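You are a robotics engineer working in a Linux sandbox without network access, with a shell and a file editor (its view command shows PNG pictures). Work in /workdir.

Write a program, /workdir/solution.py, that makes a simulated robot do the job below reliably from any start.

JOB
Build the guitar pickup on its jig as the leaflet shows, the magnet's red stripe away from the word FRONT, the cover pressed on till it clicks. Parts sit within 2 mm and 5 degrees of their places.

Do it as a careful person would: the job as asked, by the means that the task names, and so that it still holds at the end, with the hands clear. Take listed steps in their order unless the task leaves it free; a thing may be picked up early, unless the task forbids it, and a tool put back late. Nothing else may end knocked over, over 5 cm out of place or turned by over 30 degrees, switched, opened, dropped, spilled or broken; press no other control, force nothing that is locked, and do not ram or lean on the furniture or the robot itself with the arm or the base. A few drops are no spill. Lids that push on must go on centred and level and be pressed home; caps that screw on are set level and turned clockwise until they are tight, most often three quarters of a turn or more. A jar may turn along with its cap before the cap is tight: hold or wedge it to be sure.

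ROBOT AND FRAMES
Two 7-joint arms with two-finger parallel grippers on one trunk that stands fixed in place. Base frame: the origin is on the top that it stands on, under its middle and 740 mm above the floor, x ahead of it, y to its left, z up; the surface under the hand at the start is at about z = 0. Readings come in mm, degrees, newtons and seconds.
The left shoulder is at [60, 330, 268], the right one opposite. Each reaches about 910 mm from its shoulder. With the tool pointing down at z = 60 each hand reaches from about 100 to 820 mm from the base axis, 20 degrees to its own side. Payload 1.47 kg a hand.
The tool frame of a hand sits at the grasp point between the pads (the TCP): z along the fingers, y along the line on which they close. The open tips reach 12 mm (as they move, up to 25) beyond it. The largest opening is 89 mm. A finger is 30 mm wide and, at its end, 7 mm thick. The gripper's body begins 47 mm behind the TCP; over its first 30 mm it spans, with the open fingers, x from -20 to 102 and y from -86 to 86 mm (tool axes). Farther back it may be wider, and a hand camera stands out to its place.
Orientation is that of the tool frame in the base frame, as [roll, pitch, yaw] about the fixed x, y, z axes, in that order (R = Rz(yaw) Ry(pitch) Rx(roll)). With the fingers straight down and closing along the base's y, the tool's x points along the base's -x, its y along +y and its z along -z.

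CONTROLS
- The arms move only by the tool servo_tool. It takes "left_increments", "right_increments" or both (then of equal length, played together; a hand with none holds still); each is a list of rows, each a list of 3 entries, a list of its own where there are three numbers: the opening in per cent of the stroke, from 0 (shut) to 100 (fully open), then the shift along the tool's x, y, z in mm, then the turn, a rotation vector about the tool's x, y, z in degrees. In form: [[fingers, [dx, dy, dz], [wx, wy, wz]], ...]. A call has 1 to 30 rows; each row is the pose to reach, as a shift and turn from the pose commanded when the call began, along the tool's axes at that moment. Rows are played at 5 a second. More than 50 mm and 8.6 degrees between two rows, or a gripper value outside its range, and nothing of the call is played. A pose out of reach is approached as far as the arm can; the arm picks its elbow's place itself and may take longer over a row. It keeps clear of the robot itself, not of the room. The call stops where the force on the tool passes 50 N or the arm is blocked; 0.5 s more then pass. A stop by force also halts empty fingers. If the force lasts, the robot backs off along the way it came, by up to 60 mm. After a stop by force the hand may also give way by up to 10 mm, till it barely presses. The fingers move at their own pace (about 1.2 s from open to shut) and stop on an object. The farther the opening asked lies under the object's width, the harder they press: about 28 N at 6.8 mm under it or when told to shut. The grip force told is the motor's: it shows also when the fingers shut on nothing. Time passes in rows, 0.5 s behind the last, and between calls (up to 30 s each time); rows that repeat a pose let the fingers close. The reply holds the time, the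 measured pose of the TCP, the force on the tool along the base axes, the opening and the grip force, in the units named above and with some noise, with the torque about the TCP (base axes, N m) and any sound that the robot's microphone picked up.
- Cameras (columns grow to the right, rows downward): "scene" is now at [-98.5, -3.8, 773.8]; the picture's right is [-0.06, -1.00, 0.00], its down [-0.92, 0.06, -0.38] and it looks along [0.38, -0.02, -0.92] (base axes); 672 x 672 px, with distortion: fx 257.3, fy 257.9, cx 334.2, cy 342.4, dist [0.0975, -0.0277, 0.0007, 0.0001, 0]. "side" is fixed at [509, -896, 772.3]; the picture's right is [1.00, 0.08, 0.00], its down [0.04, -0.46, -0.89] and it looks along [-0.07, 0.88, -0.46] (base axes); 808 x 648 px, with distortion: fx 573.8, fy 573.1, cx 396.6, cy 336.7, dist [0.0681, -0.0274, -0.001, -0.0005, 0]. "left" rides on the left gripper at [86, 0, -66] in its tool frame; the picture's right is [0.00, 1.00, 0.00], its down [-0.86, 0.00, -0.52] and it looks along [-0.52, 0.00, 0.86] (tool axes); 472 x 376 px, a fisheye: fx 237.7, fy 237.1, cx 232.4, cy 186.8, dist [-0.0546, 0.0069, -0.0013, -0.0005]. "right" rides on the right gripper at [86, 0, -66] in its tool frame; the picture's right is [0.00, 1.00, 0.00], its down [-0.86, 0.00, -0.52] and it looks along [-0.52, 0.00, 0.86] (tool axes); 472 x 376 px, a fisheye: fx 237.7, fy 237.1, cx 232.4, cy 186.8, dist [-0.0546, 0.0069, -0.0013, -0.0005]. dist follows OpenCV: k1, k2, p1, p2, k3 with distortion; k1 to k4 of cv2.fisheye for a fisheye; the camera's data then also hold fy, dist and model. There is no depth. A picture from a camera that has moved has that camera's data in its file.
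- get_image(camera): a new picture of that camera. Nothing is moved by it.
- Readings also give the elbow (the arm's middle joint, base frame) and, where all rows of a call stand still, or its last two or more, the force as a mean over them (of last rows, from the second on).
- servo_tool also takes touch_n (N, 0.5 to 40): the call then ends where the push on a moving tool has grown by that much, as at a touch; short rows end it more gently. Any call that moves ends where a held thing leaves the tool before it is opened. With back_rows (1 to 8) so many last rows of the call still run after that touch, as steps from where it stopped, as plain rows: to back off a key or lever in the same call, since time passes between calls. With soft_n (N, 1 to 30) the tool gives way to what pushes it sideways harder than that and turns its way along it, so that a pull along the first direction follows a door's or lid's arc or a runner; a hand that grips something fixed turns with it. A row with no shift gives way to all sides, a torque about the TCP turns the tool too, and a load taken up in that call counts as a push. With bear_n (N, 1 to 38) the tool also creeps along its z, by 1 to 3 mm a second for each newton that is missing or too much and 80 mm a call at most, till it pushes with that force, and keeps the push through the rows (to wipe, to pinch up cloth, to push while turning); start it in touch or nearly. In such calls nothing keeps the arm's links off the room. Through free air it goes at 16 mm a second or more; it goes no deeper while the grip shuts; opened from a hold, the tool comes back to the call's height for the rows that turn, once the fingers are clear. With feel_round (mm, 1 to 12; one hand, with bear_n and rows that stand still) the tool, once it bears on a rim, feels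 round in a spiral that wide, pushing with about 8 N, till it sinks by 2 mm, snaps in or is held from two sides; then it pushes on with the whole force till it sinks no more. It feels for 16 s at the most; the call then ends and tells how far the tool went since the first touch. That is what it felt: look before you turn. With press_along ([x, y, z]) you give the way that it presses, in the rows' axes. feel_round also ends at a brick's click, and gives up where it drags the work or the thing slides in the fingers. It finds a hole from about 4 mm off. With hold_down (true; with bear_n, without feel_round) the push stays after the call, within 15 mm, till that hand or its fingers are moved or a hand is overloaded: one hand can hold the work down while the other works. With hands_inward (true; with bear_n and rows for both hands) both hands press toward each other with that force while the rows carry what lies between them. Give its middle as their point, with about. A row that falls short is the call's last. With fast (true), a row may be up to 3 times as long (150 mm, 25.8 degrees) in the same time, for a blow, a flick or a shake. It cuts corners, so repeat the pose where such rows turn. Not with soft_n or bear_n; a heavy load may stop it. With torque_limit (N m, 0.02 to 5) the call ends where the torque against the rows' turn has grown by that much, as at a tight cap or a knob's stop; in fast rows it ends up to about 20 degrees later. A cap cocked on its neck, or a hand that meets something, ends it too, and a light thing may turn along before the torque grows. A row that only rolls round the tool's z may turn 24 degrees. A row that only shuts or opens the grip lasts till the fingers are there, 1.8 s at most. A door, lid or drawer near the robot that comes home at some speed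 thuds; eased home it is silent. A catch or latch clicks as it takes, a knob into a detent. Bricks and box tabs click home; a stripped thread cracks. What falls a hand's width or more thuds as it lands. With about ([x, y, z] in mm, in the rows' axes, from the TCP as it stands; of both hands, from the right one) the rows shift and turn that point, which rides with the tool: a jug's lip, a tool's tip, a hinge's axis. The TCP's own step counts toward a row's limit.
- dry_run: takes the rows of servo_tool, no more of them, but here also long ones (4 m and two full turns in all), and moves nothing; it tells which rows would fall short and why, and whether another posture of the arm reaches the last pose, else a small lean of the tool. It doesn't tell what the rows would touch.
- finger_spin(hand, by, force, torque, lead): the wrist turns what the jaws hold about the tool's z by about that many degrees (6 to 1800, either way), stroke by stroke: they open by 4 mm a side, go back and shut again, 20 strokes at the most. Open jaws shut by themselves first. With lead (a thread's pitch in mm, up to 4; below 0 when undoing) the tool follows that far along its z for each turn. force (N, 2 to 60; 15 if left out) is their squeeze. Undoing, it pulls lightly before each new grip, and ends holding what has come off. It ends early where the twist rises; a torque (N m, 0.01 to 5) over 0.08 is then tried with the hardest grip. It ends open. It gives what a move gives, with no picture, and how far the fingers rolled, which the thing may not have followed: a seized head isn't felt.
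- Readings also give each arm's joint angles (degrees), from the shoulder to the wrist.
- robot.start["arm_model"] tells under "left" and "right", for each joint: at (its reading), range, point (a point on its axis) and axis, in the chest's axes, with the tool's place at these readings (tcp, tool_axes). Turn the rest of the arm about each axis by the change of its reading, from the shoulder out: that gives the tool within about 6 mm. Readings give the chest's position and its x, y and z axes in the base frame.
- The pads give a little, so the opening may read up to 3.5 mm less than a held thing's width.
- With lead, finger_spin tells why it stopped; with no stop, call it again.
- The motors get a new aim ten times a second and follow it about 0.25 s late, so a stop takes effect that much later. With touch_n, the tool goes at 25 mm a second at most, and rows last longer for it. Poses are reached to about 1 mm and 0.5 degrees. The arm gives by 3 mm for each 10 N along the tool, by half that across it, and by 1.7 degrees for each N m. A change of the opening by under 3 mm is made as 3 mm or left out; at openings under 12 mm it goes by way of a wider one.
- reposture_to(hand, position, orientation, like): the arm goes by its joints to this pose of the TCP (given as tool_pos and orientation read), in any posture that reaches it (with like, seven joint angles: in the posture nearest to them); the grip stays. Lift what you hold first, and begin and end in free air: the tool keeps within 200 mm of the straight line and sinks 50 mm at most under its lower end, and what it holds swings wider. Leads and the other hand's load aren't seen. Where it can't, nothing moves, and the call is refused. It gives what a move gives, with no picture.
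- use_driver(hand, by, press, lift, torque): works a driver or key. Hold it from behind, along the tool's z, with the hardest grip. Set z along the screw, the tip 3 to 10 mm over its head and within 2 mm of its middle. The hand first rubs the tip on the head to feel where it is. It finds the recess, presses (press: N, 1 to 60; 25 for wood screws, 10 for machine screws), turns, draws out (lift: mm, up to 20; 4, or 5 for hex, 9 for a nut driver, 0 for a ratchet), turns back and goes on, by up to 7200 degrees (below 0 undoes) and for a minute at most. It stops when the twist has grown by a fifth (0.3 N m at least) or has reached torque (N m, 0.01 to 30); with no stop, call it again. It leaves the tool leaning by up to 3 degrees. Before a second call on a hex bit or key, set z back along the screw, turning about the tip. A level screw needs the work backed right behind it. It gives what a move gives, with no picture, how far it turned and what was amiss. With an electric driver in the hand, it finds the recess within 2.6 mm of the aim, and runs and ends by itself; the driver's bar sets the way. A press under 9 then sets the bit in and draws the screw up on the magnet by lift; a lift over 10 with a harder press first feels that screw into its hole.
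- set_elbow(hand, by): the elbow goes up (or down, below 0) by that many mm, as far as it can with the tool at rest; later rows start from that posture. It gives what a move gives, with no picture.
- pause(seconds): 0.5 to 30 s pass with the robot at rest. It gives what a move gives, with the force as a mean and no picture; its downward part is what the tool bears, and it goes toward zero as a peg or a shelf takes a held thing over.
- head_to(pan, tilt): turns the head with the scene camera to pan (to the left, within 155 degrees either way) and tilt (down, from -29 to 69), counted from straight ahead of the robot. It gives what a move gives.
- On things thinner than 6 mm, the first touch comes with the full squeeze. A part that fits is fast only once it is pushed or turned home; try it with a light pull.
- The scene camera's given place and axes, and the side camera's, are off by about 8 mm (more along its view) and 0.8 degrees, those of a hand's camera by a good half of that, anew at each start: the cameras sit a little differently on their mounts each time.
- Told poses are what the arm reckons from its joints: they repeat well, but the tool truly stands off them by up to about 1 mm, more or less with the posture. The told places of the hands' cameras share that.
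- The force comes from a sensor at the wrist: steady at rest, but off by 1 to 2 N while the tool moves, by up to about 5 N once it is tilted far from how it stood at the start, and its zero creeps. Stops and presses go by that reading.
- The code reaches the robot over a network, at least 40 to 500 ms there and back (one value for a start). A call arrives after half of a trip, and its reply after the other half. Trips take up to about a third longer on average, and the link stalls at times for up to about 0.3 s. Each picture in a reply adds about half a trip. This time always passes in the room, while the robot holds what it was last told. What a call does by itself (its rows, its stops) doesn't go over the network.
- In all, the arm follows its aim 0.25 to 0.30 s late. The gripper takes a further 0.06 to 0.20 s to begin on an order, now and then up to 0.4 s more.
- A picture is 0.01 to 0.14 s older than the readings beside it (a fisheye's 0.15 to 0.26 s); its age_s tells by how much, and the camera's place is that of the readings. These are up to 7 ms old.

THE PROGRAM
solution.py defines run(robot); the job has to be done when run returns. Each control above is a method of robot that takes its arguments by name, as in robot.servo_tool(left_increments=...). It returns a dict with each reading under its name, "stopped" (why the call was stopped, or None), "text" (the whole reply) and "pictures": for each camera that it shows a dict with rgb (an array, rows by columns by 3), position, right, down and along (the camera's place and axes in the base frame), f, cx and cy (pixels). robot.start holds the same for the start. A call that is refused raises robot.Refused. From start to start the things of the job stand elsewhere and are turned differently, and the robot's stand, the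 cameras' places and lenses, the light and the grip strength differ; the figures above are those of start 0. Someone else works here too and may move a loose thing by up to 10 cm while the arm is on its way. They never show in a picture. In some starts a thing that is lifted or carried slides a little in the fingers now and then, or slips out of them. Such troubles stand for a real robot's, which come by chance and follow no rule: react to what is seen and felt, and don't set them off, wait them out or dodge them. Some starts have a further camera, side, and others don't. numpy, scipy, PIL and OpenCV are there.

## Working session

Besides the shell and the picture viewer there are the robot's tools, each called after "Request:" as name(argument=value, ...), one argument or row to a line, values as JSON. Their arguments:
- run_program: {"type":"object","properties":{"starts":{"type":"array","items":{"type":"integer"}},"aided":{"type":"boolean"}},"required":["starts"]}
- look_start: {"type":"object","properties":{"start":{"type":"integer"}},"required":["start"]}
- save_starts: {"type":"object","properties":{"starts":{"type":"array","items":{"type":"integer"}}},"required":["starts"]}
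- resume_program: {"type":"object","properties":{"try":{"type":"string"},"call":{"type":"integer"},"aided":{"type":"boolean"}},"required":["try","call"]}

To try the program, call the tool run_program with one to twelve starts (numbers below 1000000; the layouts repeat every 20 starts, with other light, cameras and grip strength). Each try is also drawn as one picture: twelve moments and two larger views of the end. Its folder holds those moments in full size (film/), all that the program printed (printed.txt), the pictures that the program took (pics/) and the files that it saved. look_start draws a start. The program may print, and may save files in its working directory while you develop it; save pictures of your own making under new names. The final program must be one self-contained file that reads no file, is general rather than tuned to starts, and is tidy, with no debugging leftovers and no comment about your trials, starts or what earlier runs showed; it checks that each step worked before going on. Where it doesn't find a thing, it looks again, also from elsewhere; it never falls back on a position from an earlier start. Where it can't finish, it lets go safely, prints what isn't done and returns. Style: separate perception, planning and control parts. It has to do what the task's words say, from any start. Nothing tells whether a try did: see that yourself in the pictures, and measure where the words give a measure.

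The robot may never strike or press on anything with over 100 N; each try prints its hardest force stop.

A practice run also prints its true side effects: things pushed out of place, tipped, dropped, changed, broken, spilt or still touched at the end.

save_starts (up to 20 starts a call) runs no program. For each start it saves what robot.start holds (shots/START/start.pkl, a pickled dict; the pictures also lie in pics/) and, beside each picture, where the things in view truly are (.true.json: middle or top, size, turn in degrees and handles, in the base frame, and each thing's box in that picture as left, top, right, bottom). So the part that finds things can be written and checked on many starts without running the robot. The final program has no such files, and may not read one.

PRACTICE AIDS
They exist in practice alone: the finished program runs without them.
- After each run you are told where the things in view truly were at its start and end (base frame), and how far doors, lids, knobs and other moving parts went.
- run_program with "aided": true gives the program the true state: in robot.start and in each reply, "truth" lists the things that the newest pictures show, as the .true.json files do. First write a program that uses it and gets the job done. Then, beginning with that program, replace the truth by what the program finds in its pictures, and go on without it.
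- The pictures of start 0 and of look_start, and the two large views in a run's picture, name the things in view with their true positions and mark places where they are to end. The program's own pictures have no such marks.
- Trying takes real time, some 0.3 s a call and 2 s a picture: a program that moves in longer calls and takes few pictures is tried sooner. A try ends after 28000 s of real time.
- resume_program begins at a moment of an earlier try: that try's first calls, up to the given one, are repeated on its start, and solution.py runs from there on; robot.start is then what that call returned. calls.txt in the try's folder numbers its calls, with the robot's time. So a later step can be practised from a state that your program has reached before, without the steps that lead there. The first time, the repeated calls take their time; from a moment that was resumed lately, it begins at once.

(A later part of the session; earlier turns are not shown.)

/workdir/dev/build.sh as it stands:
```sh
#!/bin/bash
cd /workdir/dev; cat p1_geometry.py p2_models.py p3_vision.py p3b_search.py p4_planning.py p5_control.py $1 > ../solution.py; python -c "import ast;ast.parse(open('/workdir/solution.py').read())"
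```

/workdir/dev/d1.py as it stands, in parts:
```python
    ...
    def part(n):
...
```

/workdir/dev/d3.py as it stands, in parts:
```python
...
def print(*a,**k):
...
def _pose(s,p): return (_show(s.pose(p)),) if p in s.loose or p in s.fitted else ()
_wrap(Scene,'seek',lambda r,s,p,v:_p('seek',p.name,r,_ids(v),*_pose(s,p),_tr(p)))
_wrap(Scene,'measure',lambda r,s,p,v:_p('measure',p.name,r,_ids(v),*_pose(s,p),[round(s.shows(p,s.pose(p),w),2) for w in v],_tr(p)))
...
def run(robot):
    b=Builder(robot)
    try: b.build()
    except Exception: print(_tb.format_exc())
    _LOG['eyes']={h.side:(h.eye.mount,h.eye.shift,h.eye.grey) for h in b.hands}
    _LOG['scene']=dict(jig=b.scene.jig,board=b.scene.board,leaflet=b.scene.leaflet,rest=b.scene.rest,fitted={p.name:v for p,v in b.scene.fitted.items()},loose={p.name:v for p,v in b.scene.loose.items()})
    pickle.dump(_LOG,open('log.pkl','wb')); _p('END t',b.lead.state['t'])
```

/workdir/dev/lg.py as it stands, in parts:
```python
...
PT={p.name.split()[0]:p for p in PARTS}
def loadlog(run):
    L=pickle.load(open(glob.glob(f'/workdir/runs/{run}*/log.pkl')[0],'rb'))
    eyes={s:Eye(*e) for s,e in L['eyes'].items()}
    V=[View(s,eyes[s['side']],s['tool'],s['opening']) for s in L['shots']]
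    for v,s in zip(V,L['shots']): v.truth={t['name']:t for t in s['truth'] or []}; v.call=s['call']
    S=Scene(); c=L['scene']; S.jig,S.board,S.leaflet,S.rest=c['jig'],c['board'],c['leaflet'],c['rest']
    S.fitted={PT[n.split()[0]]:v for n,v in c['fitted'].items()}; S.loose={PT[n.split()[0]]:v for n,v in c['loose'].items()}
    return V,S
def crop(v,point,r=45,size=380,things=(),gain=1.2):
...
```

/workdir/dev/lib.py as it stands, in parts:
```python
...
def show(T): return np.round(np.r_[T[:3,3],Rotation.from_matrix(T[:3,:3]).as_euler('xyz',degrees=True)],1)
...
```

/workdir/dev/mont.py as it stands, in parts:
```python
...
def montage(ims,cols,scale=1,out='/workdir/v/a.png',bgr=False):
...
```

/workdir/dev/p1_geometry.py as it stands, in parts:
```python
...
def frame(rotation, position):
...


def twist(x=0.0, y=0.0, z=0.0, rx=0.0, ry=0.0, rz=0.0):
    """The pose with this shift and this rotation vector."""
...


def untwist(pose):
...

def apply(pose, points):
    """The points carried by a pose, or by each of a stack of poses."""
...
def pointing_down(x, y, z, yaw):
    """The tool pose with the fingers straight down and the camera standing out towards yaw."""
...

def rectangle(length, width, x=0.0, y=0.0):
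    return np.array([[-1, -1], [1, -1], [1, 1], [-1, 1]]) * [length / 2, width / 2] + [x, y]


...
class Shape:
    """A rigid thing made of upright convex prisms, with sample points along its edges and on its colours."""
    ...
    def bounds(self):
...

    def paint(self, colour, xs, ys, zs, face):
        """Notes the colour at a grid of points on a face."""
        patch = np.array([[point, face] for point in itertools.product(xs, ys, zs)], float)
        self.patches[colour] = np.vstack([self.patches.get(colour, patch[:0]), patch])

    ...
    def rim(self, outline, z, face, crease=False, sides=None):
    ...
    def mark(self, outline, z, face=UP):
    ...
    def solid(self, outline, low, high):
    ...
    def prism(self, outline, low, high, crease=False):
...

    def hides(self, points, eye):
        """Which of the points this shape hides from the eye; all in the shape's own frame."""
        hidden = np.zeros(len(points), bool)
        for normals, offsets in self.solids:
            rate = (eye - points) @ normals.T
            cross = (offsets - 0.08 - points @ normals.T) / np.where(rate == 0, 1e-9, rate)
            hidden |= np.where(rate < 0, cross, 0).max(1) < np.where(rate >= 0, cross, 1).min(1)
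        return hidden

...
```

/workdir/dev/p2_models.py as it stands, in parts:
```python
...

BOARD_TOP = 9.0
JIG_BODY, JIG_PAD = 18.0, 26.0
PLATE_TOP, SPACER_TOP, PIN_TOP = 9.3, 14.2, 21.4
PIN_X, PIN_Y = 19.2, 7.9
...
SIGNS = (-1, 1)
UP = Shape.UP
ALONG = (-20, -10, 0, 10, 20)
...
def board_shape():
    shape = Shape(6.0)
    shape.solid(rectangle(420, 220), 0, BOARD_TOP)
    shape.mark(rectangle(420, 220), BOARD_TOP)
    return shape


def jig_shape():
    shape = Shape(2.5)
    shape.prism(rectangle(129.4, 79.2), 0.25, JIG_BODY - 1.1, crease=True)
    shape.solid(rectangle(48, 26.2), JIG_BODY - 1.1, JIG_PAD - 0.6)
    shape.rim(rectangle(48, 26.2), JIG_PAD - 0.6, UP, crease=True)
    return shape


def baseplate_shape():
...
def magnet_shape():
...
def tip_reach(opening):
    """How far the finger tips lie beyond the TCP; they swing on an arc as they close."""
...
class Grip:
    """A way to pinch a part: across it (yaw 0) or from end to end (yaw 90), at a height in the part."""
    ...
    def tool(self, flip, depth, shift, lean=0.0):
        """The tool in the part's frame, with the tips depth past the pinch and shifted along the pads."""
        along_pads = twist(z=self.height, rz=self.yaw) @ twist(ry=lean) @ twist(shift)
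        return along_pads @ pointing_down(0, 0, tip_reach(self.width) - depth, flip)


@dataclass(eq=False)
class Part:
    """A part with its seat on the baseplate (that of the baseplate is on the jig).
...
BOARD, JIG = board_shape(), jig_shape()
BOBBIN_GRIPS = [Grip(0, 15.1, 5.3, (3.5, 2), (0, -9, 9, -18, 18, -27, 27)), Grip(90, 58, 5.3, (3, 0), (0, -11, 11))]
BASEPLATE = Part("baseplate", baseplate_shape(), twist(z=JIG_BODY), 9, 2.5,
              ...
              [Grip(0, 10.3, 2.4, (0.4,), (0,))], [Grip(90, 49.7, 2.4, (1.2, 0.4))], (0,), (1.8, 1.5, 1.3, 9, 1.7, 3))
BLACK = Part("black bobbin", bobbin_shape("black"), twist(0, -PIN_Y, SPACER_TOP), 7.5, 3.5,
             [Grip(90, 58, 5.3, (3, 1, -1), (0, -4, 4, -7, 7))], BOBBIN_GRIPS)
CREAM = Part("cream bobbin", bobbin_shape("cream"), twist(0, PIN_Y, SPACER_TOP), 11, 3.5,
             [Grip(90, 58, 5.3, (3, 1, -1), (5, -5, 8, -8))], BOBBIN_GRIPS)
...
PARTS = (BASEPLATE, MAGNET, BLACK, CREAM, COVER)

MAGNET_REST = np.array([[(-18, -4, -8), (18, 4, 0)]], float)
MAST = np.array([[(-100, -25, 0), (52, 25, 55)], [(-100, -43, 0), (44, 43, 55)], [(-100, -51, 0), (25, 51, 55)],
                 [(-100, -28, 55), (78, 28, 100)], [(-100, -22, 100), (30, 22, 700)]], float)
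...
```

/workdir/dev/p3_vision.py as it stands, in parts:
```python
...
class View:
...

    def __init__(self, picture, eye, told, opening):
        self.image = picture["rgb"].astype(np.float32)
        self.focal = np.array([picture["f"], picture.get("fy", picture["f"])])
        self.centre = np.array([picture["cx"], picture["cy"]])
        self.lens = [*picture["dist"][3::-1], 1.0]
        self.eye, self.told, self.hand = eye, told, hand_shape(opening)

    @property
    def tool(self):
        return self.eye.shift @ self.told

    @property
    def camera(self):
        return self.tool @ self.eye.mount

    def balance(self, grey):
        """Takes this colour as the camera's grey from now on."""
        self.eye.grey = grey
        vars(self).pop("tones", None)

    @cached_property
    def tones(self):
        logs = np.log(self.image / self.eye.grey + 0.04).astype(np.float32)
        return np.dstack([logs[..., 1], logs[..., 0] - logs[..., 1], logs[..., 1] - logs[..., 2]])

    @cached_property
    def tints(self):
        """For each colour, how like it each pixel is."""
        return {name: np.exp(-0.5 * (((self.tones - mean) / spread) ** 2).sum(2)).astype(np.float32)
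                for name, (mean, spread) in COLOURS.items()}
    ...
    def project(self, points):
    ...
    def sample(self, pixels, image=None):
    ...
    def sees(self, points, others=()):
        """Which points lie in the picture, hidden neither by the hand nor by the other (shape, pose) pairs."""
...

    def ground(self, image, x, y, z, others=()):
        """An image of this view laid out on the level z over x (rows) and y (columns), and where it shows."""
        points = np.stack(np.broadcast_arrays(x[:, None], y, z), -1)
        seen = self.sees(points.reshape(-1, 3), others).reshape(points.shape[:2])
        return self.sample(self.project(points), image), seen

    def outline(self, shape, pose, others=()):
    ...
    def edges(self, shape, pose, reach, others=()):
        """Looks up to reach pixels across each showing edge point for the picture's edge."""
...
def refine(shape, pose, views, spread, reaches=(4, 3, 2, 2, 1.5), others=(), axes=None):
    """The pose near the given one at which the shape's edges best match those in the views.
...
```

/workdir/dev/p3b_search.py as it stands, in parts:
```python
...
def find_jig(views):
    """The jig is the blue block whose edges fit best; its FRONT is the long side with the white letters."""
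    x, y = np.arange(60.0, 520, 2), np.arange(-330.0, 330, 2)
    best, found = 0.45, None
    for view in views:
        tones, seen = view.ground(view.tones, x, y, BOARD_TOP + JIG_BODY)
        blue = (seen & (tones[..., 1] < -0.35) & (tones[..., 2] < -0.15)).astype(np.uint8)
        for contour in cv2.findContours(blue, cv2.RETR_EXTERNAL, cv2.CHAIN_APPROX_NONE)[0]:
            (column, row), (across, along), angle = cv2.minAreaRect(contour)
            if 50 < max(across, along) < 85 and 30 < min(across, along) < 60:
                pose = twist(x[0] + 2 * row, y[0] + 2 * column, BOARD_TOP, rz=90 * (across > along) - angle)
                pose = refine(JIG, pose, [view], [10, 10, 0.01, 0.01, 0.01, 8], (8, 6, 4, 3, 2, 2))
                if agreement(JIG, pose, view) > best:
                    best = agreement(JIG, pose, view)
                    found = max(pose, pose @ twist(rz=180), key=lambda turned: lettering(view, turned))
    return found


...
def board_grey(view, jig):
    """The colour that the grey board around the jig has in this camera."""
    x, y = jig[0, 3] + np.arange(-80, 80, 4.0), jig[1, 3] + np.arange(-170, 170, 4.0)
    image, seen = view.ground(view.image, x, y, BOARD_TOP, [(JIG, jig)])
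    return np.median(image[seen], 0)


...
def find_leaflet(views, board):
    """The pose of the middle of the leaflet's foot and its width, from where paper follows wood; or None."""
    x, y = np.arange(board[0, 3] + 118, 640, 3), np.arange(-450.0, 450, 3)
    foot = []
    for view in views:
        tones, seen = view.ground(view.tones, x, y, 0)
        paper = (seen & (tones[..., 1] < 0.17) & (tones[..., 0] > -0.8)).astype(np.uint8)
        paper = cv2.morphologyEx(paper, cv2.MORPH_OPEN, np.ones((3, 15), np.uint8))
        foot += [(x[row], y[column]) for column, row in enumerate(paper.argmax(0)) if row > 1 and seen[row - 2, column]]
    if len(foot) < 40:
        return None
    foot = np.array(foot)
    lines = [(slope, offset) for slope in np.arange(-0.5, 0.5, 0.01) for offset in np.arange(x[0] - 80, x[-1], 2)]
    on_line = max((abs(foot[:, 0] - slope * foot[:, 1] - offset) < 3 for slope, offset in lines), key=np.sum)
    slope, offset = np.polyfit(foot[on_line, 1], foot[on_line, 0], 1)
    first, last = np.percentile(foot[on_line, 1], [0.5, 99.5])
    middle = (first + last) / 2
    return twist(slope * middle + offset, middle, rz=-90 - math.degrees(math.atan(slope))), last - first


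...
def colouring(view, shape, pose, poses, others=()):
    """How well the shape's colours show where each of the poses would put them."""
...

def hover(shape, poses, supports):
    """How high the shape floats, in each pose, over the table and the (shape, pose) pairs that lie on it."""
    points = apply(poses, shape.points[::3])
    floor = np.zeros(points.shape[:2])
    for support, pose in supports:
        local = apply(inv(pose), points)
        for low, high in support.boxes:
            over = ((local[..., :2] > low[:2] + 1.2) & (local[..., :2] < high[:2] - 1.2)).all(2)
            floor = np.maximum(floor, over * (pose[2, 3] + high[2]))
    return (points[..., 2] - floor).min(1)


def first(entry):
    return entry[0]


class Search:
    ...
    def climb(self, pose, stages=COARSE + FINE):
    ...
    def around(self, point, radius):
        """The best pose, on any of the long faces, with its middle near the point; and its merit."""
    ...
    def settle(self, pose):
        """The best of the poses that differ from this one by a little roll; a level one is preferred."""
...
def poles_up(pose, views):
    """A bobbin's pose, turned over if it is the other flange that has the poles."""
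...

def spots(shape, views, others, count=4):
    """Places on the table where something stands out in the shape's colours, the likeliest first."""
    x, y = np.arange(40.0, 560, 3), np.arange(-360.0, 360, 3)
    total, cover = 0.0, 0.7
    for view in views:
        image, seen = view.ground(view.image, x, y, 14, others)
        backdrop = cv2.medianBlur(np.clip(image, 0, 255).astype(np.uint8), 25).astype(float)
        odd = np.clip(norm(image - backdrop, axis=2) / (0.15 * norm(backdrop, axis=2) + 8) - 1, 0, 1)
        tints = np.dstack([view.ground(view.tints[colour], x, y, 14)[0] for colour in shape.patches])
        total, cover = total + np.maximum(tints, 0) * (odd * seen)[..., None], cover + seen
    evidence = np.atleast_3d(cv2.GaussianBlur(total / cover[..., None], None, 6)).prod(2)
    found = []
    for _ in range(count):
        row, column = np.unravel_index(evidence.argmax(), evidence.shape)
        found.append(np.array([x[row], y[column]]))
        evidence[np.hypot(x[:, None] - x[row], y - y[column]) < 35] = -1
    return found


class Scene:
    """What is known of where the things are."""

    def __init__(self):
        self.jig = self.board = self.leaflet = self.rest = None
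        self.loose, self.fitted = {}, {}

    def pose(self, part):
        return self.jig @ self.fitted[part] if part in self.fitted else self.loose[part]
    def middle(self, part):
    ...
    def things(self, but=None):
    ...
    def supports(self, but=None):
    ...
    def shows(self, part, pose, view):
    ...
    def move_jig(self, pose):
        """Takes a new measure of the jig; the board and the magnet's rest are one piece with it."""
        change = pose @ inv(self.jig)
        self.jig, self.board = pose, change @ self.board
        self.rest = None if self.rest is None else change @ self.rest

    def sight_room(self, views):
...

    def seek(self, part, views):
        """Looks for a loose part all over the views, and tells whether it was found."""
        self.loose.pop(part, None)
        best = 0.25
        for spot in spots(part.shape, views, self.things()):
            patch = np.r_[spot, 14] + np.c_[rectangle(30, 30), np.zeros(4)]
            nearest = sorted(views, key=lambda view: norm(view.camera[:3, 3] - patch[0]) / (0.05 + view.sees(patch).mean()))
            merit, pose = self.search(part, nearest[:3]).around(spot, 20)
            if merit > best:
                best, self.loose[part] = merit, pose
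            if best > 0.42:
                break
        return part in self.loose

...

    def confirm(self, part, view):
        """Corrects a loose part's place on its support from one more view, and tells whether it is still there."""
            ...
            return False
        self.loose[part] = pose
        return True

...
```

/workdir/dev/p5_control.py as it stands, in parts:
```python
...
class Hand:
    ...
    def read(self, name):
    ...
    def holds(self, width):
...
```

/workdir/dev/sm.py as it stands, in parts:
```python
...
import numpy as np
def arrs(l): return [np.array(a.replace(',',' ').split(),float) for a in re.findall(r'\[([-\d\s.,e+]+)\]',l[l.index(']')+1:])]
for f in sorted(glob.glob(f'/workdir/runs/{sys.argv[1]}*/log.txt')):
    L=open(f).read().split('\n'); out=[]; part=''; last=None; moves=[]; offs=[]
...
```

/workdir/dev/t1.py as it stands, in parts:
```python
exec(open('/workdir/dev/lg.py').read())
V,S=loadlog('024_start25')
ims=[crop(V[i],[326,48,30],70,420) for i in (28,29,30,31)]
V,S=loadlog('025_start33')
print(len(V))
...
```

```bash
cd /workdir; cat > dev/t3.py <<'E'
exec(open('/workdir/dev/lg.py').read())
ims=[]
for run in ('024_start25','025_start33','024_start26'):
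    V,S=loadlog(run)
    pose=S.jig@twist(-140,45,0)
    vs=[v for v in V[27:] if v.sees(apply(pose,np.array([[-18,0,8],[18,0,8.]]))).all() and norm(v.camera[:3,3]-pose[:3,3])<230][:6]
    print(run,len(vs),untwist(inv(S.jig)@S.board))
    res=[]
    for L in (26,28,30,32,34,36):
        for W in (6,7,8,9,10):
            sh=Shape(); sh.prism(rectangle(L,W),0,8,True)
            p=refine(sh,pose,vs,[2,2,.01,.01,.01,1],(3,2,1.5))
            e=[v.edges(sh,p,2) for v in vs]
            res.append((round(float(np.mean(np.concatenate([np.exp(-(x.offset/.5)**2)*(x.weight>0) for x in e]))),3),L,W,untwist(inv(pose)@p)[:2]))
    print(sorted(res,key=first)[-3:])
    sh=Shape(); sh.prism(rectangle(*sorted(res,key=first)[-1][1:3]),0,8,True)
    ims+=[crop(v,pose[:3,3],30,300,[(sh,pose)]) for v in vs[:4]]
montage(ims,4)
E
export OMP_NUM_THREADS=1 OPENBLAS_NUM_THREADS=1; python dev/t3.py
```

```text
024_start25 2 [ 0.08  0.09 -9.    0.    0.    0.08]
[(0.531, 26, 6, array([1.95, 0.86])), (0.549, 34, 6, array([0.89, 0.88])), (0.561, 36, 6, array([0.1 , 0.88]))]
025_start33 0 [ 0.1  -0.1  -9.   -0.    0.   -0.05]Traceback (most recent call last):
  File "/workdir/dev/t3.py", line 12, in <module>
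    p=refine(sh,pose,vs,[2,2,.01,.01,.01,1],(3,2,1.5))
  File "/workdir/dev/p3_vision.py", line 157, in refine
    change = solve(misfit, np.concatenate([e.weight for e in found]), change, spread, reach)
                           ~~~~~~~~~~~~~~^^^^^^^^^^^^^^^^^^^^^^^^^^^
ValueError: need at least one array to concatenate
```

View /workdir/v/a.png

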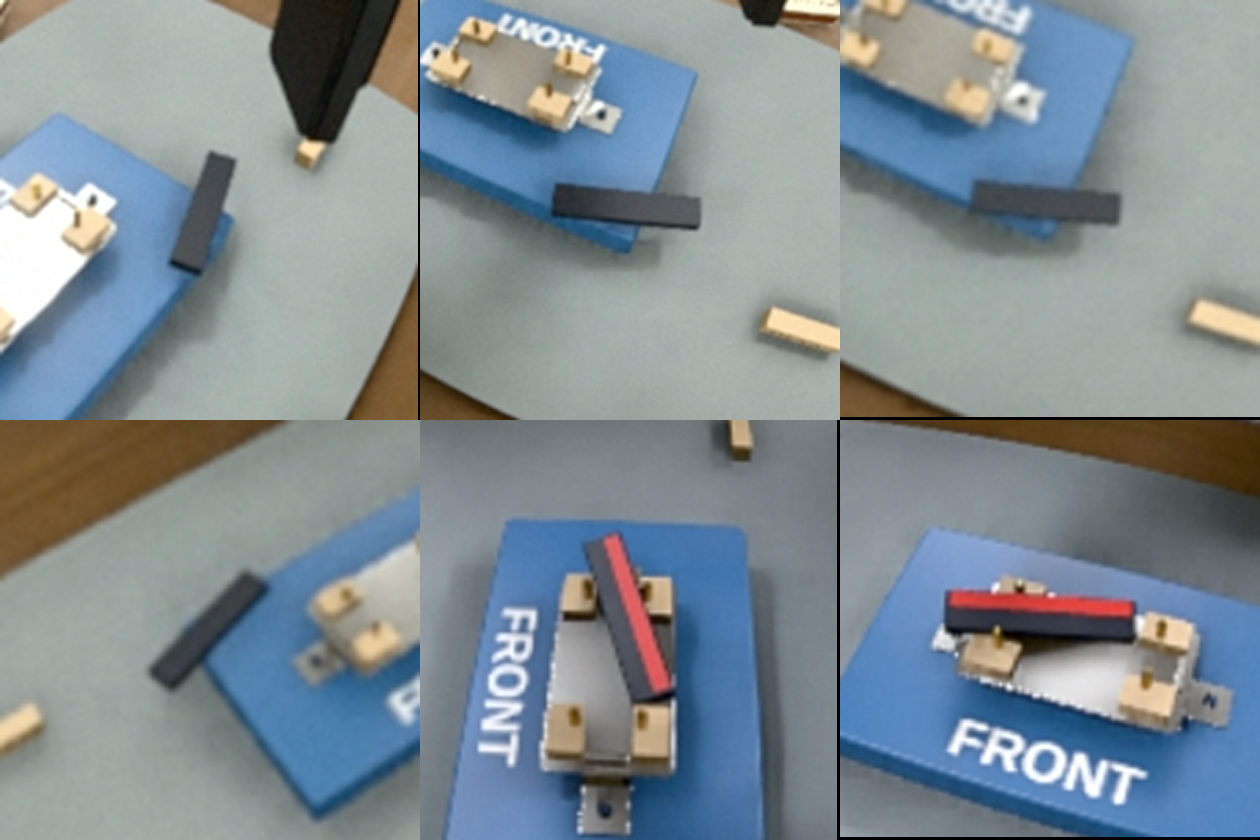

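```bash
cd /workdir; cat > dev/t3.py <<'E'
exec(open('/workdir/dev/lg.py').read())
ims=[]
for run in ('025_start38','024_start23','024_start26','025_start31','024_start29'):
    V,S=loadlog(run)
    pose=S.jig@twist(-140,45,0)
    vs=sorted([v for v in V[26:] if v.sees(apply(pose,np.array([[-18,0,8],[18,0,8.]]))).all() and norm(v.camera[:3,3]-pose[:3,3])<260],key=lambda v:norm(v.camera[:3,3]-pose[:3,3]))[:5]
    print(run,len(vs))
    if len(vs)<2: continue
    res=[]
    for L in (30,32,34,36,38,40):
        for W in (5,6,7,8,9):
            sh=Shape(); sh.prism(rectangle(L,W),0,8,True)
            p=refine(sh,pose,vs,[2,2,.01,.01,.01,1],(3,2,1.5))
            e=[v.edges(sh,p,2) for v in vs]
            res.append((round(float(np.mean(np.concatenate([np.exp(-(x.offset/.5)**2)*(x.weight>0) for x in e]))),3),L,W,untwist(inv(pose)@p)[:2]))
    print(sorted(res,key=first)[-3:])
    sh=Shape(); sh.prism(rectangle(*sorted(res,key=first)[-1][1:3]),0,8,True)
    ims+=[crop(v,pose[:3,3],30,250,[(sh,pose)]) for v in vs[:2]]
montage(ims,5)
E
export OMP_NUM_THREADS=1 OPENBLAS_NUM_THREADS=1; python dev/t3.py
```

```text
025_start38 5
[(0.382, 36, 6, array([ 0.08, -0.66])), (0.398, 36, 9, array([ 0.11, -1.21])), (0.434, 36, 8, array([ 0.13, -0.9 ]))]
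024_start23 5
[(0.582, 32, 8, array([-1.15,  1.58])), (0.586, 34, 8, array([-0.14,  1.56])), (0.642, 36, 8, array([0.65, 1.56]))]
024_start26 5
[(0.635, 32, 8, array([1.99, 0.34])), (0.635, 34, 8, array([0.83, 0.35])), (0.684, 36, 8, array([0.07, 0.34]))]
025_start31 5
[(0.583, 34, 8, array([-0.21, -0.32])), (0.594, 32, 8, array([-1.27, -0.32])), (0.622, 36, 8, array([ 0.46, -0.31]))]
024_start29 5
[(0.652, 34, 8, array([ 1.22, -0.3 ])), (0.654, 32, 8, array([ 2.33, -0.3 ])), (0.694, 36, 8, array([ 0.41, -0.3 ]))]
```

View /workdir/v/a.png

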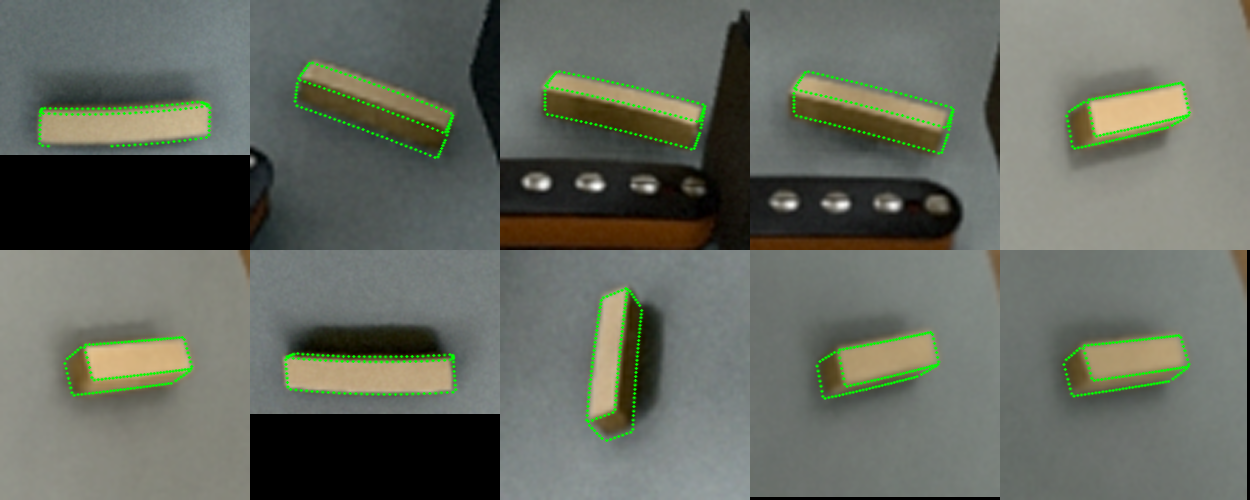

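```bash
cd /workdir/dev; mkdir -p old2; cp p*.py d3.py old2/; python - <<'E'
import re
def sub(f,a,b,n=1):
    s=open(f).read(); assert s.count(a)>=1,(f,a); open(f,'w').write(s.replace(a,b) if n==0 else s.replace(a,b,n))
# ---- geometry
sub('p1_geometry.py','''    def paint(self''','''    @property
    def surface(self):
        return np.vstack([self.points[::3], *(patch[:, 0] for patch in self.patches.values())])

    def paint(self''')
sub('p1_geometry.py','''    def hides(self, points, eye):''','''    def holds(self, points):
        """Which of the points, given in the shape's own frame, lie inside it."""
        return np.any([(points @ normals.T < offsets).all(1) for normals, offsets in self.solids], 0)

    def hides(self, points, eye):''')
# ---- models
sub('p2_models.py','''BOARD_TOP = 9.0
''','''BOARD_TOP = 9.0
MAGNET_REST = twist(-140, 45, BOARD_TOP + 8)
''')
sub('p2_models.py','''    shape.mark(rectangle(420, 220), BOARD_TOP)
''','''    shape.solid(rectangle(36, 8, *MAGNET_REST[:2, 3]), BOARD_TOP, MAGNET_REST[2, 3])
    shape.mark(rectangle(420, 220), BOARD_TOP)
''')
sub('p2_models.py','''    shape.rim(rectangle(48, 26.2), JIG_PAD - 0.6, UP, crease=True)
''','''    shape.rim(rectangle(48, 26.2), JIG_PAD - 0.6, UP, crease=True)
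    shape.boxes[:, 1, 2] = JIG_BODY, JIG_PAD
''')
sub('p2_models.py','''        """The tool in the part's frame, with the tips depth past the pinch and shifted along the pads."""
        along_pads = twist(z=self.height, rz=self.yaw) @ twist(ry=lean) @ twist(shift)
        return along_pads @ pointing_down(0, 0, tip_reach(self.width) - depth, flip)
''','''        """The tool in the part's frame, with the tips depth past the pinch and shifted along the pads."""
        on_pad = np.clip(shift, -12, 12)
        pinch = twist(z=self.height, rz=self.yaw) @ twist(shift - on_pad, ry=lean)
        return pinch @ pointing_down(on_pad, 0, tip_reach(self.width) - depth, flip)
''')
s=open('p2_models.py').read()
a=s.index('BOBBIN_GRIPS = '); b=s.index('BLACK = Part')
s=s[:a]+'''SHIFTS = (0, -6, 6, -12, 12, -18, 18, -24, 24, -30, 30)
BOBBIN_GRIPS = [Grip(0, 15.1, 5.3, (3.5, 2), SHIFTS), Grip(90, 58, 5.3, (3, 0), (0, -11, 11))]
BASEPLATE = Part("baseplate", baseplate_shape(), twist(z=JIG_BODY), 9, 2.5,
                 [Grip(0, 31.9, 8.6, (4.6, 3), SHIFTS[:5])],
                 [Grip(0, 31.9, 8.6, (4.6, 3), SHIFTS[5:]), Grip(90, 60, 8.6, (4.6, 3)), Grip(90, 84.9, 0.6, (4, 2))])
MAGNET = Part("magnet", magnet_shape(), twist(z=PLATE_TOP), 12.5, 4.65,
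              [Grip(0, 10.3, 2.4, (1.2,), (0,))],
              [Grip(0, 10.3, 2.4, (3, 1.2, 0.4), SHIFTS), Grip(90, 49.7, 2.4, (3, 1.2), SHIFTS[:5])],
              (0,), (1.8, 1.5, 1.3, 9, 1.7, 3))
'''+s[b:]
s=s.replace('''MAGNET_REST = np.array([[(-18, -4, -8), (18, 4, 0)]], float)
''','')
open('p2_models.py','w').write(s)
# ---- search
f='p3b_search.py'
s=open(f).read()
a=s.index('def hover('); b=s.index('def first(')
s=s[:a]+'''def floor_under(points, supports):
    """The height, under each point, of the table and the (shape, pose) pairs that lie on it."""
    floor = np.zeros(points.shape[:-1])
    for support, pose in supports:
        local = apply(inv(pose), points)
        for low, high in support.boxes:
            over = ((local[..., :2] > low[:2] + 1.2) & (local[..., :2] < high[:2] - 1.2)).all(-1)
            floor = np.maximum(floor, over * (pose[2, 3] + high[2]))
    return floor


def hover(shape, poses, supports):
    """How high the shape floats over its supports in each pose."""
    points = apply(poses, shape.surface)
    return (points[..., 2] - floor_under(points, supports)).min(1)


def ends_show(shape, pose, views, others):
    """The share of the edge points at the shape's worse end that lie on edges in the views."""
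    found = [view.edges(shape, pose, 2.5, others) for view in views]
    along = np.concatenate([shape.points[edges.index, 0] for edges in found]) / shape.bounds[1, 0]
    hits = np.concatenate([(abs(edges.offset) < 1.2) * edges.weight for edges in found])
    return min((hits[end * along > 0.95].sum() + 2) / ((end * along > 0.95).sum() + 4) for end in SIGNS)


'''+s[b:]
a=s.index('def spots('); b=s.index('class Scene:')
s=s[:a]+'''def evidence(shape, views, grid, others):
    """How much something in the shape's colours stands out at each point of a grid."""
    total, cover = 0.0, 0.7
    for view in views:
        image, seen = view.ground(view.image, grid, others)
        backdrop = cv2.medianBlur(np.clip(image, 0, 255).astype(np.uint8), 25).astype(float)
        odd = np.clip(norm(image - backdrop, axis=2) / (0.15 * norm(backdrop, axis=2) + 8) - 1, 0, 1)
        tints = np.dstack([view.sample(view.project(grid), view.tints[colour]) for colour in shape.patches])
        total, cover = total + np.maximum(tints, 0) * (odd * seen)[..., None], cover + seen
    return (np.atleast_3d(cv2.GaussianBlur(total / cover[..., None], None, 6)) + 0.002).prod(2)


'''+s[b:]
s=s.replace('''        self.jig = self.board = self.leaflet = self.rest = None
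        self.loose, self.fitted = {}, {}
''','''        self.jig = self.board = self.leaflet = None
        self.loose, self.fitted = {}, {}
        self.refuted = {part: [] for part in PARTS}
''')
s=s.replace('''        """Takes a new measure of the jig; the board and the magnet's rest are one piece with it."""
        change = pose @ inv(self.jig)
        self.jig, self.board = pose, change @ self.board
        self.rest = None if self.rest is None else change @ self.rest
''','''        """Takes a new measure of the jig; the board is one piece with it."""
        self.jig, self.board = pose, pose @ inv(self.jig) @ self.board
''')
a=s.index('    def seek('); b=s.index('    def confirm(')
s=s[:a]+'''    def spots(self, part, views, near):
        """The places at which the part may lie, the likeliest first."""
        grid = level_grid(np.arange(40.0, 560, 3), np.arange(-360.0, 360, 3), 0)
        grid[..., 2] = floor_under(grid, self.supports(part)) + 6
        chance = evidence(part.shape, views, grid, self.things())
        if self.leaflet is not None:
            across, behind, _ = np.moveaxis(apply(inv(self.leaflet[0]), grid), 2, 0)
            chance *= (behind < -8) | (abs(across) > self.leaflet[1] / 2 + 60)
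        if near is not None:
            chance *= 0.05 + np.exp(-(norm((grid - near)[..., :2], axis=2) / 110) ** 2)
        for place in self.refuted[part]:
            chance[norm((grid - place)[..., :2], axis=2) < 25] *= 0.3
        for _ in range(5):
            spot = grid.reshape(-1, 3)[chance.argmax()]
            chance[norm((grid - spot)[..., :2], axis=2) < 35] = -1
            yield spot

    def credible(self, part, pose, views):
        """Whether the part can lie like this: outside the other parts, with both its ends in the pictures."""
        points, others = apply(pose, part.shape.surface), self.things(part)
        inside = max(shape.holds(apply(inv(place), points)).mean() for shape, place in others)
        return inside < 0.35 and ends_show(part.shape, pose, views, others) > 0.3

    def seek(self, part, views, near=None):
        """Looks for a loose part all over the views, and tells whether it was found."""
        self.loose.pop(part, None)
        best = 0.25
        for spot in list(self.spots(part, views, near)):
            patch = spot + np.c_[rectangle(30, 30), np.zeros(4)]
            nearest = sorted(views, key=lambda view: norm(view.camera[:3, 3] - spot) / (0.05 + view.sees(patch).mean()))
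            merit, pose = self.search(part, nearest[:3]).around(spot, 20)
            if merit > best and self.credible(part, pose, nearest[:3]):
                best, self.loose[part] = merit, pose
            if best > 0.42:
                break
        return part in self.loose

    def measure(self, part, views):
        """Measures a loose part in close views, and tells whether it lies about where it was expected."""
        search = self.search(part, views)
        pose = max(search.around(self.middle(part), 12), search.climb(self.loose[part]), key=first)[1]
        merit, pose = search.settle(poles_up(pose, views) if part in (BLACK, CREAM) else pose)
        edges = [self.shows(part, pose, view) for view in views]
        if merit < 0.28 or np.mean(edges) < 0.56 or min(edges) < 0.3 or not self.credible(part, pose, views):
            self.refuted[part].append(self.middle(part))
            return False
        self.loose[part] = pose
        return True

'''+s[b:]
open(f,'w').write(s)
f='p3_vision.py'
s=open(f).read()
s=s.replace('''    def ground(self, image, x, y, z, others=()):
        """An image of this view laid out on the level z over x (rows) and y (columns), and where it shows."""
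        points = np.stack(np.broadcast_arrays(x[:, None], y, z), -1)
        seen = self.sees(points.reshape(-1, 3), others).reshape(points.shape[:2])
        return self.sample(self.project(points), image), seen
''','''    def ground(self, image, grid, others=()):
        """An image of this view laid out on a grid of points, and where it shows."""
        seen = self.sees(grid.reshape(-1, 3), others).reshape(grid.shape[:2])
        return self.sample(self.project(grid), image), seen
''')
open(f,'w').write(s)
sub('p1_geometry.py','''def rectangle(length''','''def level_grid(x, y, z):
    return np.stack(np.broadcast_arrays(x[:, None], y, float(z)), -1)


def rectangle(length''')
f='p3b_search.py'
sub(f,'view.ground(view.tones, x, y, BOARD_TOP + JIG_BODY)','view.ground(view.tones, level_grid(x, y, BOARD_TOP + JIG_BODY))')
sub(f,'view.ground(view.image, x, y, BOARD_TOP, [(JIG, jig)])','view.ground(view.image, level_grid(x, y, BOARD_TOP), [(JIG, jig)])')
sub(f,'view.ground(view.tones, x, y, 0)','view.ground(view.tones, level_grid(x, y, 0))')
E
sed -i "s/S.jig,S.board,S.leaflet,S.rest=c\['jig'\],c\['board'\],c\['leaflet'\],c\['rest'\]/S.jig,S.board,S.leaflet=c['jig'],c['board'],c['leaflet']/" lg.py
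sed -i "s/rest=b.scene.rest,//; s/lambda r,s,p,v:_p('seek'/lambda r,s,p,v,n=None:_p('seek'/" d3.py
cat s11.py; cat s15.py
```

```text
exec(open('/workdir/dev/lib.py').read())
R=pickle.load(open('/workdir/dev/poses.pkl','rb')); PT=dict(zip(SH,PARTS)); arms={'L':Arm((60,330)),'R':Arm((60,-330))}
for k in eval(sys.argv[1]):
    if k not in SETS: continue
    D=loadfull(k); S=Scene(); S.jig,S.board=D['jig'],D['board']; S.leaflet=find_leaflet(D['wide'],S.board); t0=time.time(); msg=f'{k:2d}'
    for p in (MAGNET,COVER,CREAM,BASEPLATE,BLACK):
        if not S.seek(p,D['wide']): msg+=f' NOTFOUND {p.name}'
    t1=time.time()
    for n,p in PT.items():
        vs=[v for v in D['views'] if v.tag==NAMES[n]]
        ok=S.measure(p,vs)
        if not ok: S.seek(p,vs[1:]); msg+=' (moved)'
        m=twist(*p.shape.middle); e=min((untwist(inv(R[k,n]@m)@S.loose[p]@m@twist(rz=a)) for a in p.turns),key=lambda e:norm(e[3:]))
        msg+=f' | {n[:5]} t{tilt(S.loose[p]):.0f}'+(f' ERR{e}' if norm(e[:3])>1.3 or norm(e[3:])>7 else '')
        gone=[q.name for v in vs for q in S.missing(v)]
        if gone: msg+=f' gone{gone}'
        o={a:fittings(arm,S,p) for a,arm in arms.items()}
        if not any(o.values()): o={a:layings(arm,S,p) for a,arm in arms.items()}; msg+=' LAY'
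        msg+=' '+'/'.join(f'{min(v).cost:.0f}' if v else '-' for v in o.values())
        del S.loose[p]; S.fitted[p]=inv(S.jig)@S.seat(p)
    print(msg,f'{t1-t0:.0f}+{time.time()-t1:.0f}s',flush=True)
exec(open('/workdir/dev/lib.py').read())
R=pickle.load(open('/workdir/dev/poses.pkl','rb')); PT=dict(zip(SH,PARTS))
for k in eval(sys.argv[1]):
    if k not in SETS: continue
    D=loadfull(k); S=Scene(); S.jig,S.board=D['jig'],D['board']; msg=f'{k:2d}'; t0=time.time()
    for m,p in PT.items(): S.loose[p]=twist(2,-2,1)@R[k,m]@twist(rx=5,rz=3)
    for n,p in PT.items():
        vs=[v for v in D['views'] if v.tag==NAMES[n]]
        ok=S.measure(p,vs)
        m=twist(*p.shape.middle); e=min((untwist(inv(R[k,n]@m)@S.loose[p]@m@twist(rz=a)) for a in p.turns),key=lambda e:norm(e[3:]))
        msg+=f' | {n[:5]} {"" if ok else "REJ "}t{tilt(S.loose[p]):.0f} m{S.last[0]:.2f} a{min(S.last[1]):.2f} c{np.mean(S.last[2]):.2f}'+(f' ERR{e}' if norm(e[:3])>1.3 or norm(e[3:])>7 else '')
    print(msg,f'{time.time()-t0:.0f}s',flush=True)
```

```bash
cd /workdir/dev; python - <<'E'
def sub(f,a,b):
    s=open(f).read(); assert s.count(a)==1,(f,a); open(f,'w').write(s.replace(a,b))
sub('p1_geometry.py','''    @property
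    def surface''','''    @cached_property
    def surface''')
sub('p1_geometry.py','''lie inside it."""
        return np.any([(points @ normals.T < offsets).all(1)''','''lie well inside it."""
        return np.any([(points @ normals.T < offsets - 1).all(1)''')
sub('p3b_search.py','inside < 0.35','inside < 0.2')
E
cat > t4.py <<'E'
exec(open('/workdir/dev/lg.py').read())
V,S=loadlog('024_start25')
_c=Scene.credible
def cred(s,part,pose,views):
    pts=apply(pose,part.shape.surface); o=s.things(part)
    print('     cand',show(pose),'inside %.2f ends %.2f'%(max(sh.holds(apply(inv(p),pts)).mean() for sh,p in o),ends_show(part.shape,pose,views,o)),'merit %.2f'%s.search(part,views).best(pose,pose[None].copy(),0)[0],'hover %.1f'%hover(part.shape,pose[None],s.supports(part))[0],'col %.2f'%np.mean([colouring(v,part.shape,pose,pose[None],o)[0] for v in views]))
    return _c(s,part,pose,views)
Scene.credible=cred
B0=twist(433.2,-100.9,0,rz=-63.1); B1=twist(364.9,-138.6,9,rz=89.5); B2=twist(244.8,-138,9,rz=89.6)
for ids,near,b in (([30,31],(300,10,57),B0),([48,49],(409,-86,5),B1),([60,61],(567,-175,18),B2),([64,65],(536,96,13),B2),([68,69],(505,21,5),B2),([72,73],(570,62,15),B2)):
    S.loose[BLACK]=b; vs=[V[i] for i in ids]; t=time.time()
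    print(ids,[s[:2] for s in S.spots(MAGNET,vs,np.array(near))])
    print('  ->',S.seek(MAGNET,vs,np.array(near)) and show(S.loose[MAGNET]),time.time()-t)
for ids,p,b in (([32,33],twist(439.6,-99.2,6.3,rz=-62.9)@twist(rx=85),B0),([38,39],twist(407.3,-95.8,10.5,rz=-90)@twist(rx=-135),B1),([41,42],twist(412.6,-73.3,9,rz=89.7)@twist(rx=-68),B1),([44,45],twist(411.4,-86.3,6.5,rz=89.9)@twist(rx=-121),B1),([28,29],twist(326,48,32,rz=-73)@twist(rx=180),B0)):
    S.loose[BLACK]=b; S.loose[MAGNET]=p; print('measure',ids); print('  ->',S.measure(MAGNET,[V[i] for i in ids]))
E
export OMP_NUM_THREADS=1 OPENBLAS_NUM_THREADS=1; python t4.py
```

```text
[30, 31] [array([325.,  45.]), array([337.,  12.]), array([301.,  18.]), array([313.,  78.]), array([334., -24.])]
     cand [325.2  47.8  31.4 -73.3   0.4 106.9] inside 0.00 ends 0.72 merit 0.81 hover -0.5 col 0.42
  -> [325.2  47.8  31.4 -73.3   0.4 106.9] 5.297409772872925
[48, 49] [array([ 382., -129.]), array([343., -45.]), array([ 394., -162.]), array([343.,  -9.]), array([ 406., -102.])]
     cand [ 371.2 -137.5   17.3  115.8    1.2   89.7] inside 0.15 ends 0.33 merit 0.45 hover 1.2 col 0.11
  -> [ 371.2 -137.5   17.3  115.8    1.2   89.7] 4.397062540054321
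[60, 61] [array([ 481., -153.]), array([ 478., -189.]), array([ 484., -117.]), array([ 406., -201.]), array([ 301., -210.])]
     cand [ 498.3 -145.5    5.3  -96.     0.6   86.5] inside 0.00 ends 0.44 merit 0.55 hover -0.5 col 0.01
  -> [ 498.3 -145.5    5.3  -96.     0.6   86.5] 4.489823579788208
[64, 65] [array([502., 111.]), array([505., 147.]), array([499.,  75.]), array([496.,  39.]), array([508., 186.])]
     cand [513.7 114.5   5.2 -91.2   1.1  86.3] inside 0.00 ends 0.42 merit 0.57 hover -0.5 col 0.05
  -> [513.7 114.5   5.2 -91.2   1.1  86.3] 4.347705602645874
[68, 69] [array([496.,  39.]), array([499.,  75.]), array([493.,   3.]), array([502., 111.]), array([490., -33.])]
     cand [ 497.    20.2    5.5 -101.9    0.1  -93.6] inside 0.00 ends 0.22 merit 0.45 hover -0.5 col 0.00
     cand [510.7  61.5   4.9 -90.9   0.4  86.4] inside 0.00 ends 0.44 merit 0.53 hover -0.5 col 0.05
  -> [510.7  61.5   4.9 -90.9   0.4  86.4] 7.9316675662994385
[72, 73] [array([496.,  36.]), array([505., 147.]), array([499.,  72.]), array([502., 111.]), array([493.,   0.])]
     cand [510.4  45.2   5.  -93.7  -0.1  86.1] inside 0.00 ends 0.39 merit 0.48 hover -0.5 col 0.02
  -> [510.4  45.2   5.  -93.7  -0.1  86.1] 4.494056940078735
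measure [32, 33]
     cand [ 439.1 -100.2    5.6   75.4    2.6  -63.1] inside 0.27 ends 0.35 merit 0.49 hover -0.3 col 0.67
  -> False
measure [38, 39]
     cand [407.4 -87.4  10.3 136.8   0.7  90.2] inside 0.00 ends 0.56 merit 0.62 hover 3.1 col 0.02
  -> True
measure [41, 42]
     cand [411.4 -56.2   7.6 -29.1   0.   89.8] inside 0.00 ends 0.18 merit 0.46 hover 5.2 col 0.01
  -> False
measure [44, 45]
     cand [ 411.3 -106.6    6.4  121.5   -0.2  -90.4] inside 0.00 ends 0.28 merit 0.47 hover -0.5 col 0.04
  -> False
measure [28, 29]
     cand [325.5  47.7  26.9   0.   -0.  107. ] inside 0.00 ends 0.76 merit 0.72 hover 0.0 col 0.26
  -> True
```

```bash
cd /workdir/dev; cat > t5.py <<'E'
exec(open('/workdir/dev/lg.py').read())
import re
def arrs(l): return [np.array(a.replace(',',' ').split(),float) for a in re.findall(r'\[([-\d\s.,e+]+)\]',l[l.index(']')+1:])]
def pose6(a): return frame(Rotation.from_euler('xyz',a[3:],degrees=True).as_matrix(),a[:3])
tones={k:[] for k in ('top','side','under')}; st={}
for d in sorted(glob.glob('/workdir/runs/02[345]*')):
    run=d.split('/')[-1]; V,S=loadlog(run); S.fitted={}; S.loose={}
    for l in open(d+'/log.txt'):
        m=re.search(r'(measure|seek) ([a-z]+)[a-z ]* True',l)
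        if not m: continue
        a=arrs(l); p=PT[m.group(2)]; pose=pose6(a[1]); vs=[V[int(i)] for i in a[0]]
        if norm(apply(pose,p.shape.middle)[:2]-a[-1][:2])>4: continue
        if m.group(1)=='seek': vs=sorted(vs,key=lambda v:norm(v.camera[:3,3]-pose[:3,3])/(0.05+v.sees(pose[None,:3,3]).mean()))[:3]
        o=S.things(p)
        st.setdefault((m.group(1),p.name),[]).append((ends_show(p.shape,pose,vs,o),np.mean([colouring(v,p.shape,pose,pose[None],o)[0] for v in vs]),np.max([colouring(v,p.shape,pose,pose[None],o)[0] for v in vs])))
        if p is MAGNET and m.group(1)=='measure':
            for v in vs:
                eye=apply(inv(pose),v.camera[:3,3])
                for q,f in p.shape.patches['black']:
                    if (eye-q)@f>0.3*norm(eye-q): tones['top' if f[2] else 'side'].append(v.sample(v.project(apply(pose,q[None])),v.tones).reshape(3))
V,S=loadlog('024_start25'); pose=twist(325.5,47.7,31.7,rz=107)@twist(rx=180)
for i in (28,29,30,31): print(V[i].sample(V[i].project(apply(pose,np.array([[x,0,0.] for x in ALONG]))),V[i].tones).reshape(-1,3).mean(0))
for k,v in tones.items():
    if v: print(k,np.percentile(v,[2,16,50,84,98],axis=0).T)
for k,v in sorted(st.items()): print(k,len(v),'ends',np.percentile(np.array(v)[:,0],[0,10,50]),'col',np.percentile(np.array(v)[:,1],[0,10,50]),'max',np.percentile(np.array(v)[:,2],[0,10,50]))
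E
export OMP_NUM_THREADS=1 OPENBLAS_NUM_THREADS=1; python t5.py
```

```text
[-0.91 -0.01 -0.09]
[-0.96 -0.   -0.1 ]
[-0.93 -0.01 -0.09]
[-1.1  -0.02 -0.09]
top [[-1.77 -1.34 -0.94 -0.52 -0.27]
 [-0.12 -0.06 -0.01  0.02  0.06]
 [-0.28 -0.17 -0.09 -0.06 -0.01]]
side [[-3.33 -2.95 -2.32 -1.14  0.16]
 [-0.62 -0.16  0.08  0.52  1.21]
 [-0.54 -0.36 -0.03  0.29  1.13]]
('measure', 'baseplate') 46 ends [0.58 0.68 0.82] col [0.28 0.3  0.42] max [0.28 0.37 0.55]
('measure', 'black bobbin') 18 ends [0.25 0.49 0.73] col [0.31 0.37 0.5 ] max [0.36 0.4  0.55]
('measure', 'cover') 16 ends [0.62 0.73 0.82] col [0.31 0.38 0.5 ] max [0.41 0.46 0.57]
('measure', 'cream bobbin') 23 ends [0.7  0.74 0.81] col [0.25 0.53 0.74] max [0.41 0.64 0.76]
('measure', 'magnet') 37 ends [0.45 0.75 0.85] col [0.29 0.33 0.43] max [0.35 0.45 0.56]
('seek', 'baseplate') 23 ends [0.56 0.66 0.82] col [0.31 0.39 0.46] max [0.38 0.52 0.66]
('seek', 'black bobbin') 24 ends [0.29 0.43 0.58] col [0.15 0.29 0.46] max [0.2  0.38 0.57]
('seek', 'cover') 21 ends [0.6  0.7  0.83] col [0.24 0.25 0.34] max [0.31 0.32 0.45]
('seek', 'cream bobbin') 21 ends [0.67 0.73 0.82] col [0.17 0.4  0.63] max [0.29 0.49 0.73]
('seek', 'magnet') 20 ends [0.83 0.85 0.96] col [0.26 0.35 0.47] max [0.4  0.49 0.65]
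```

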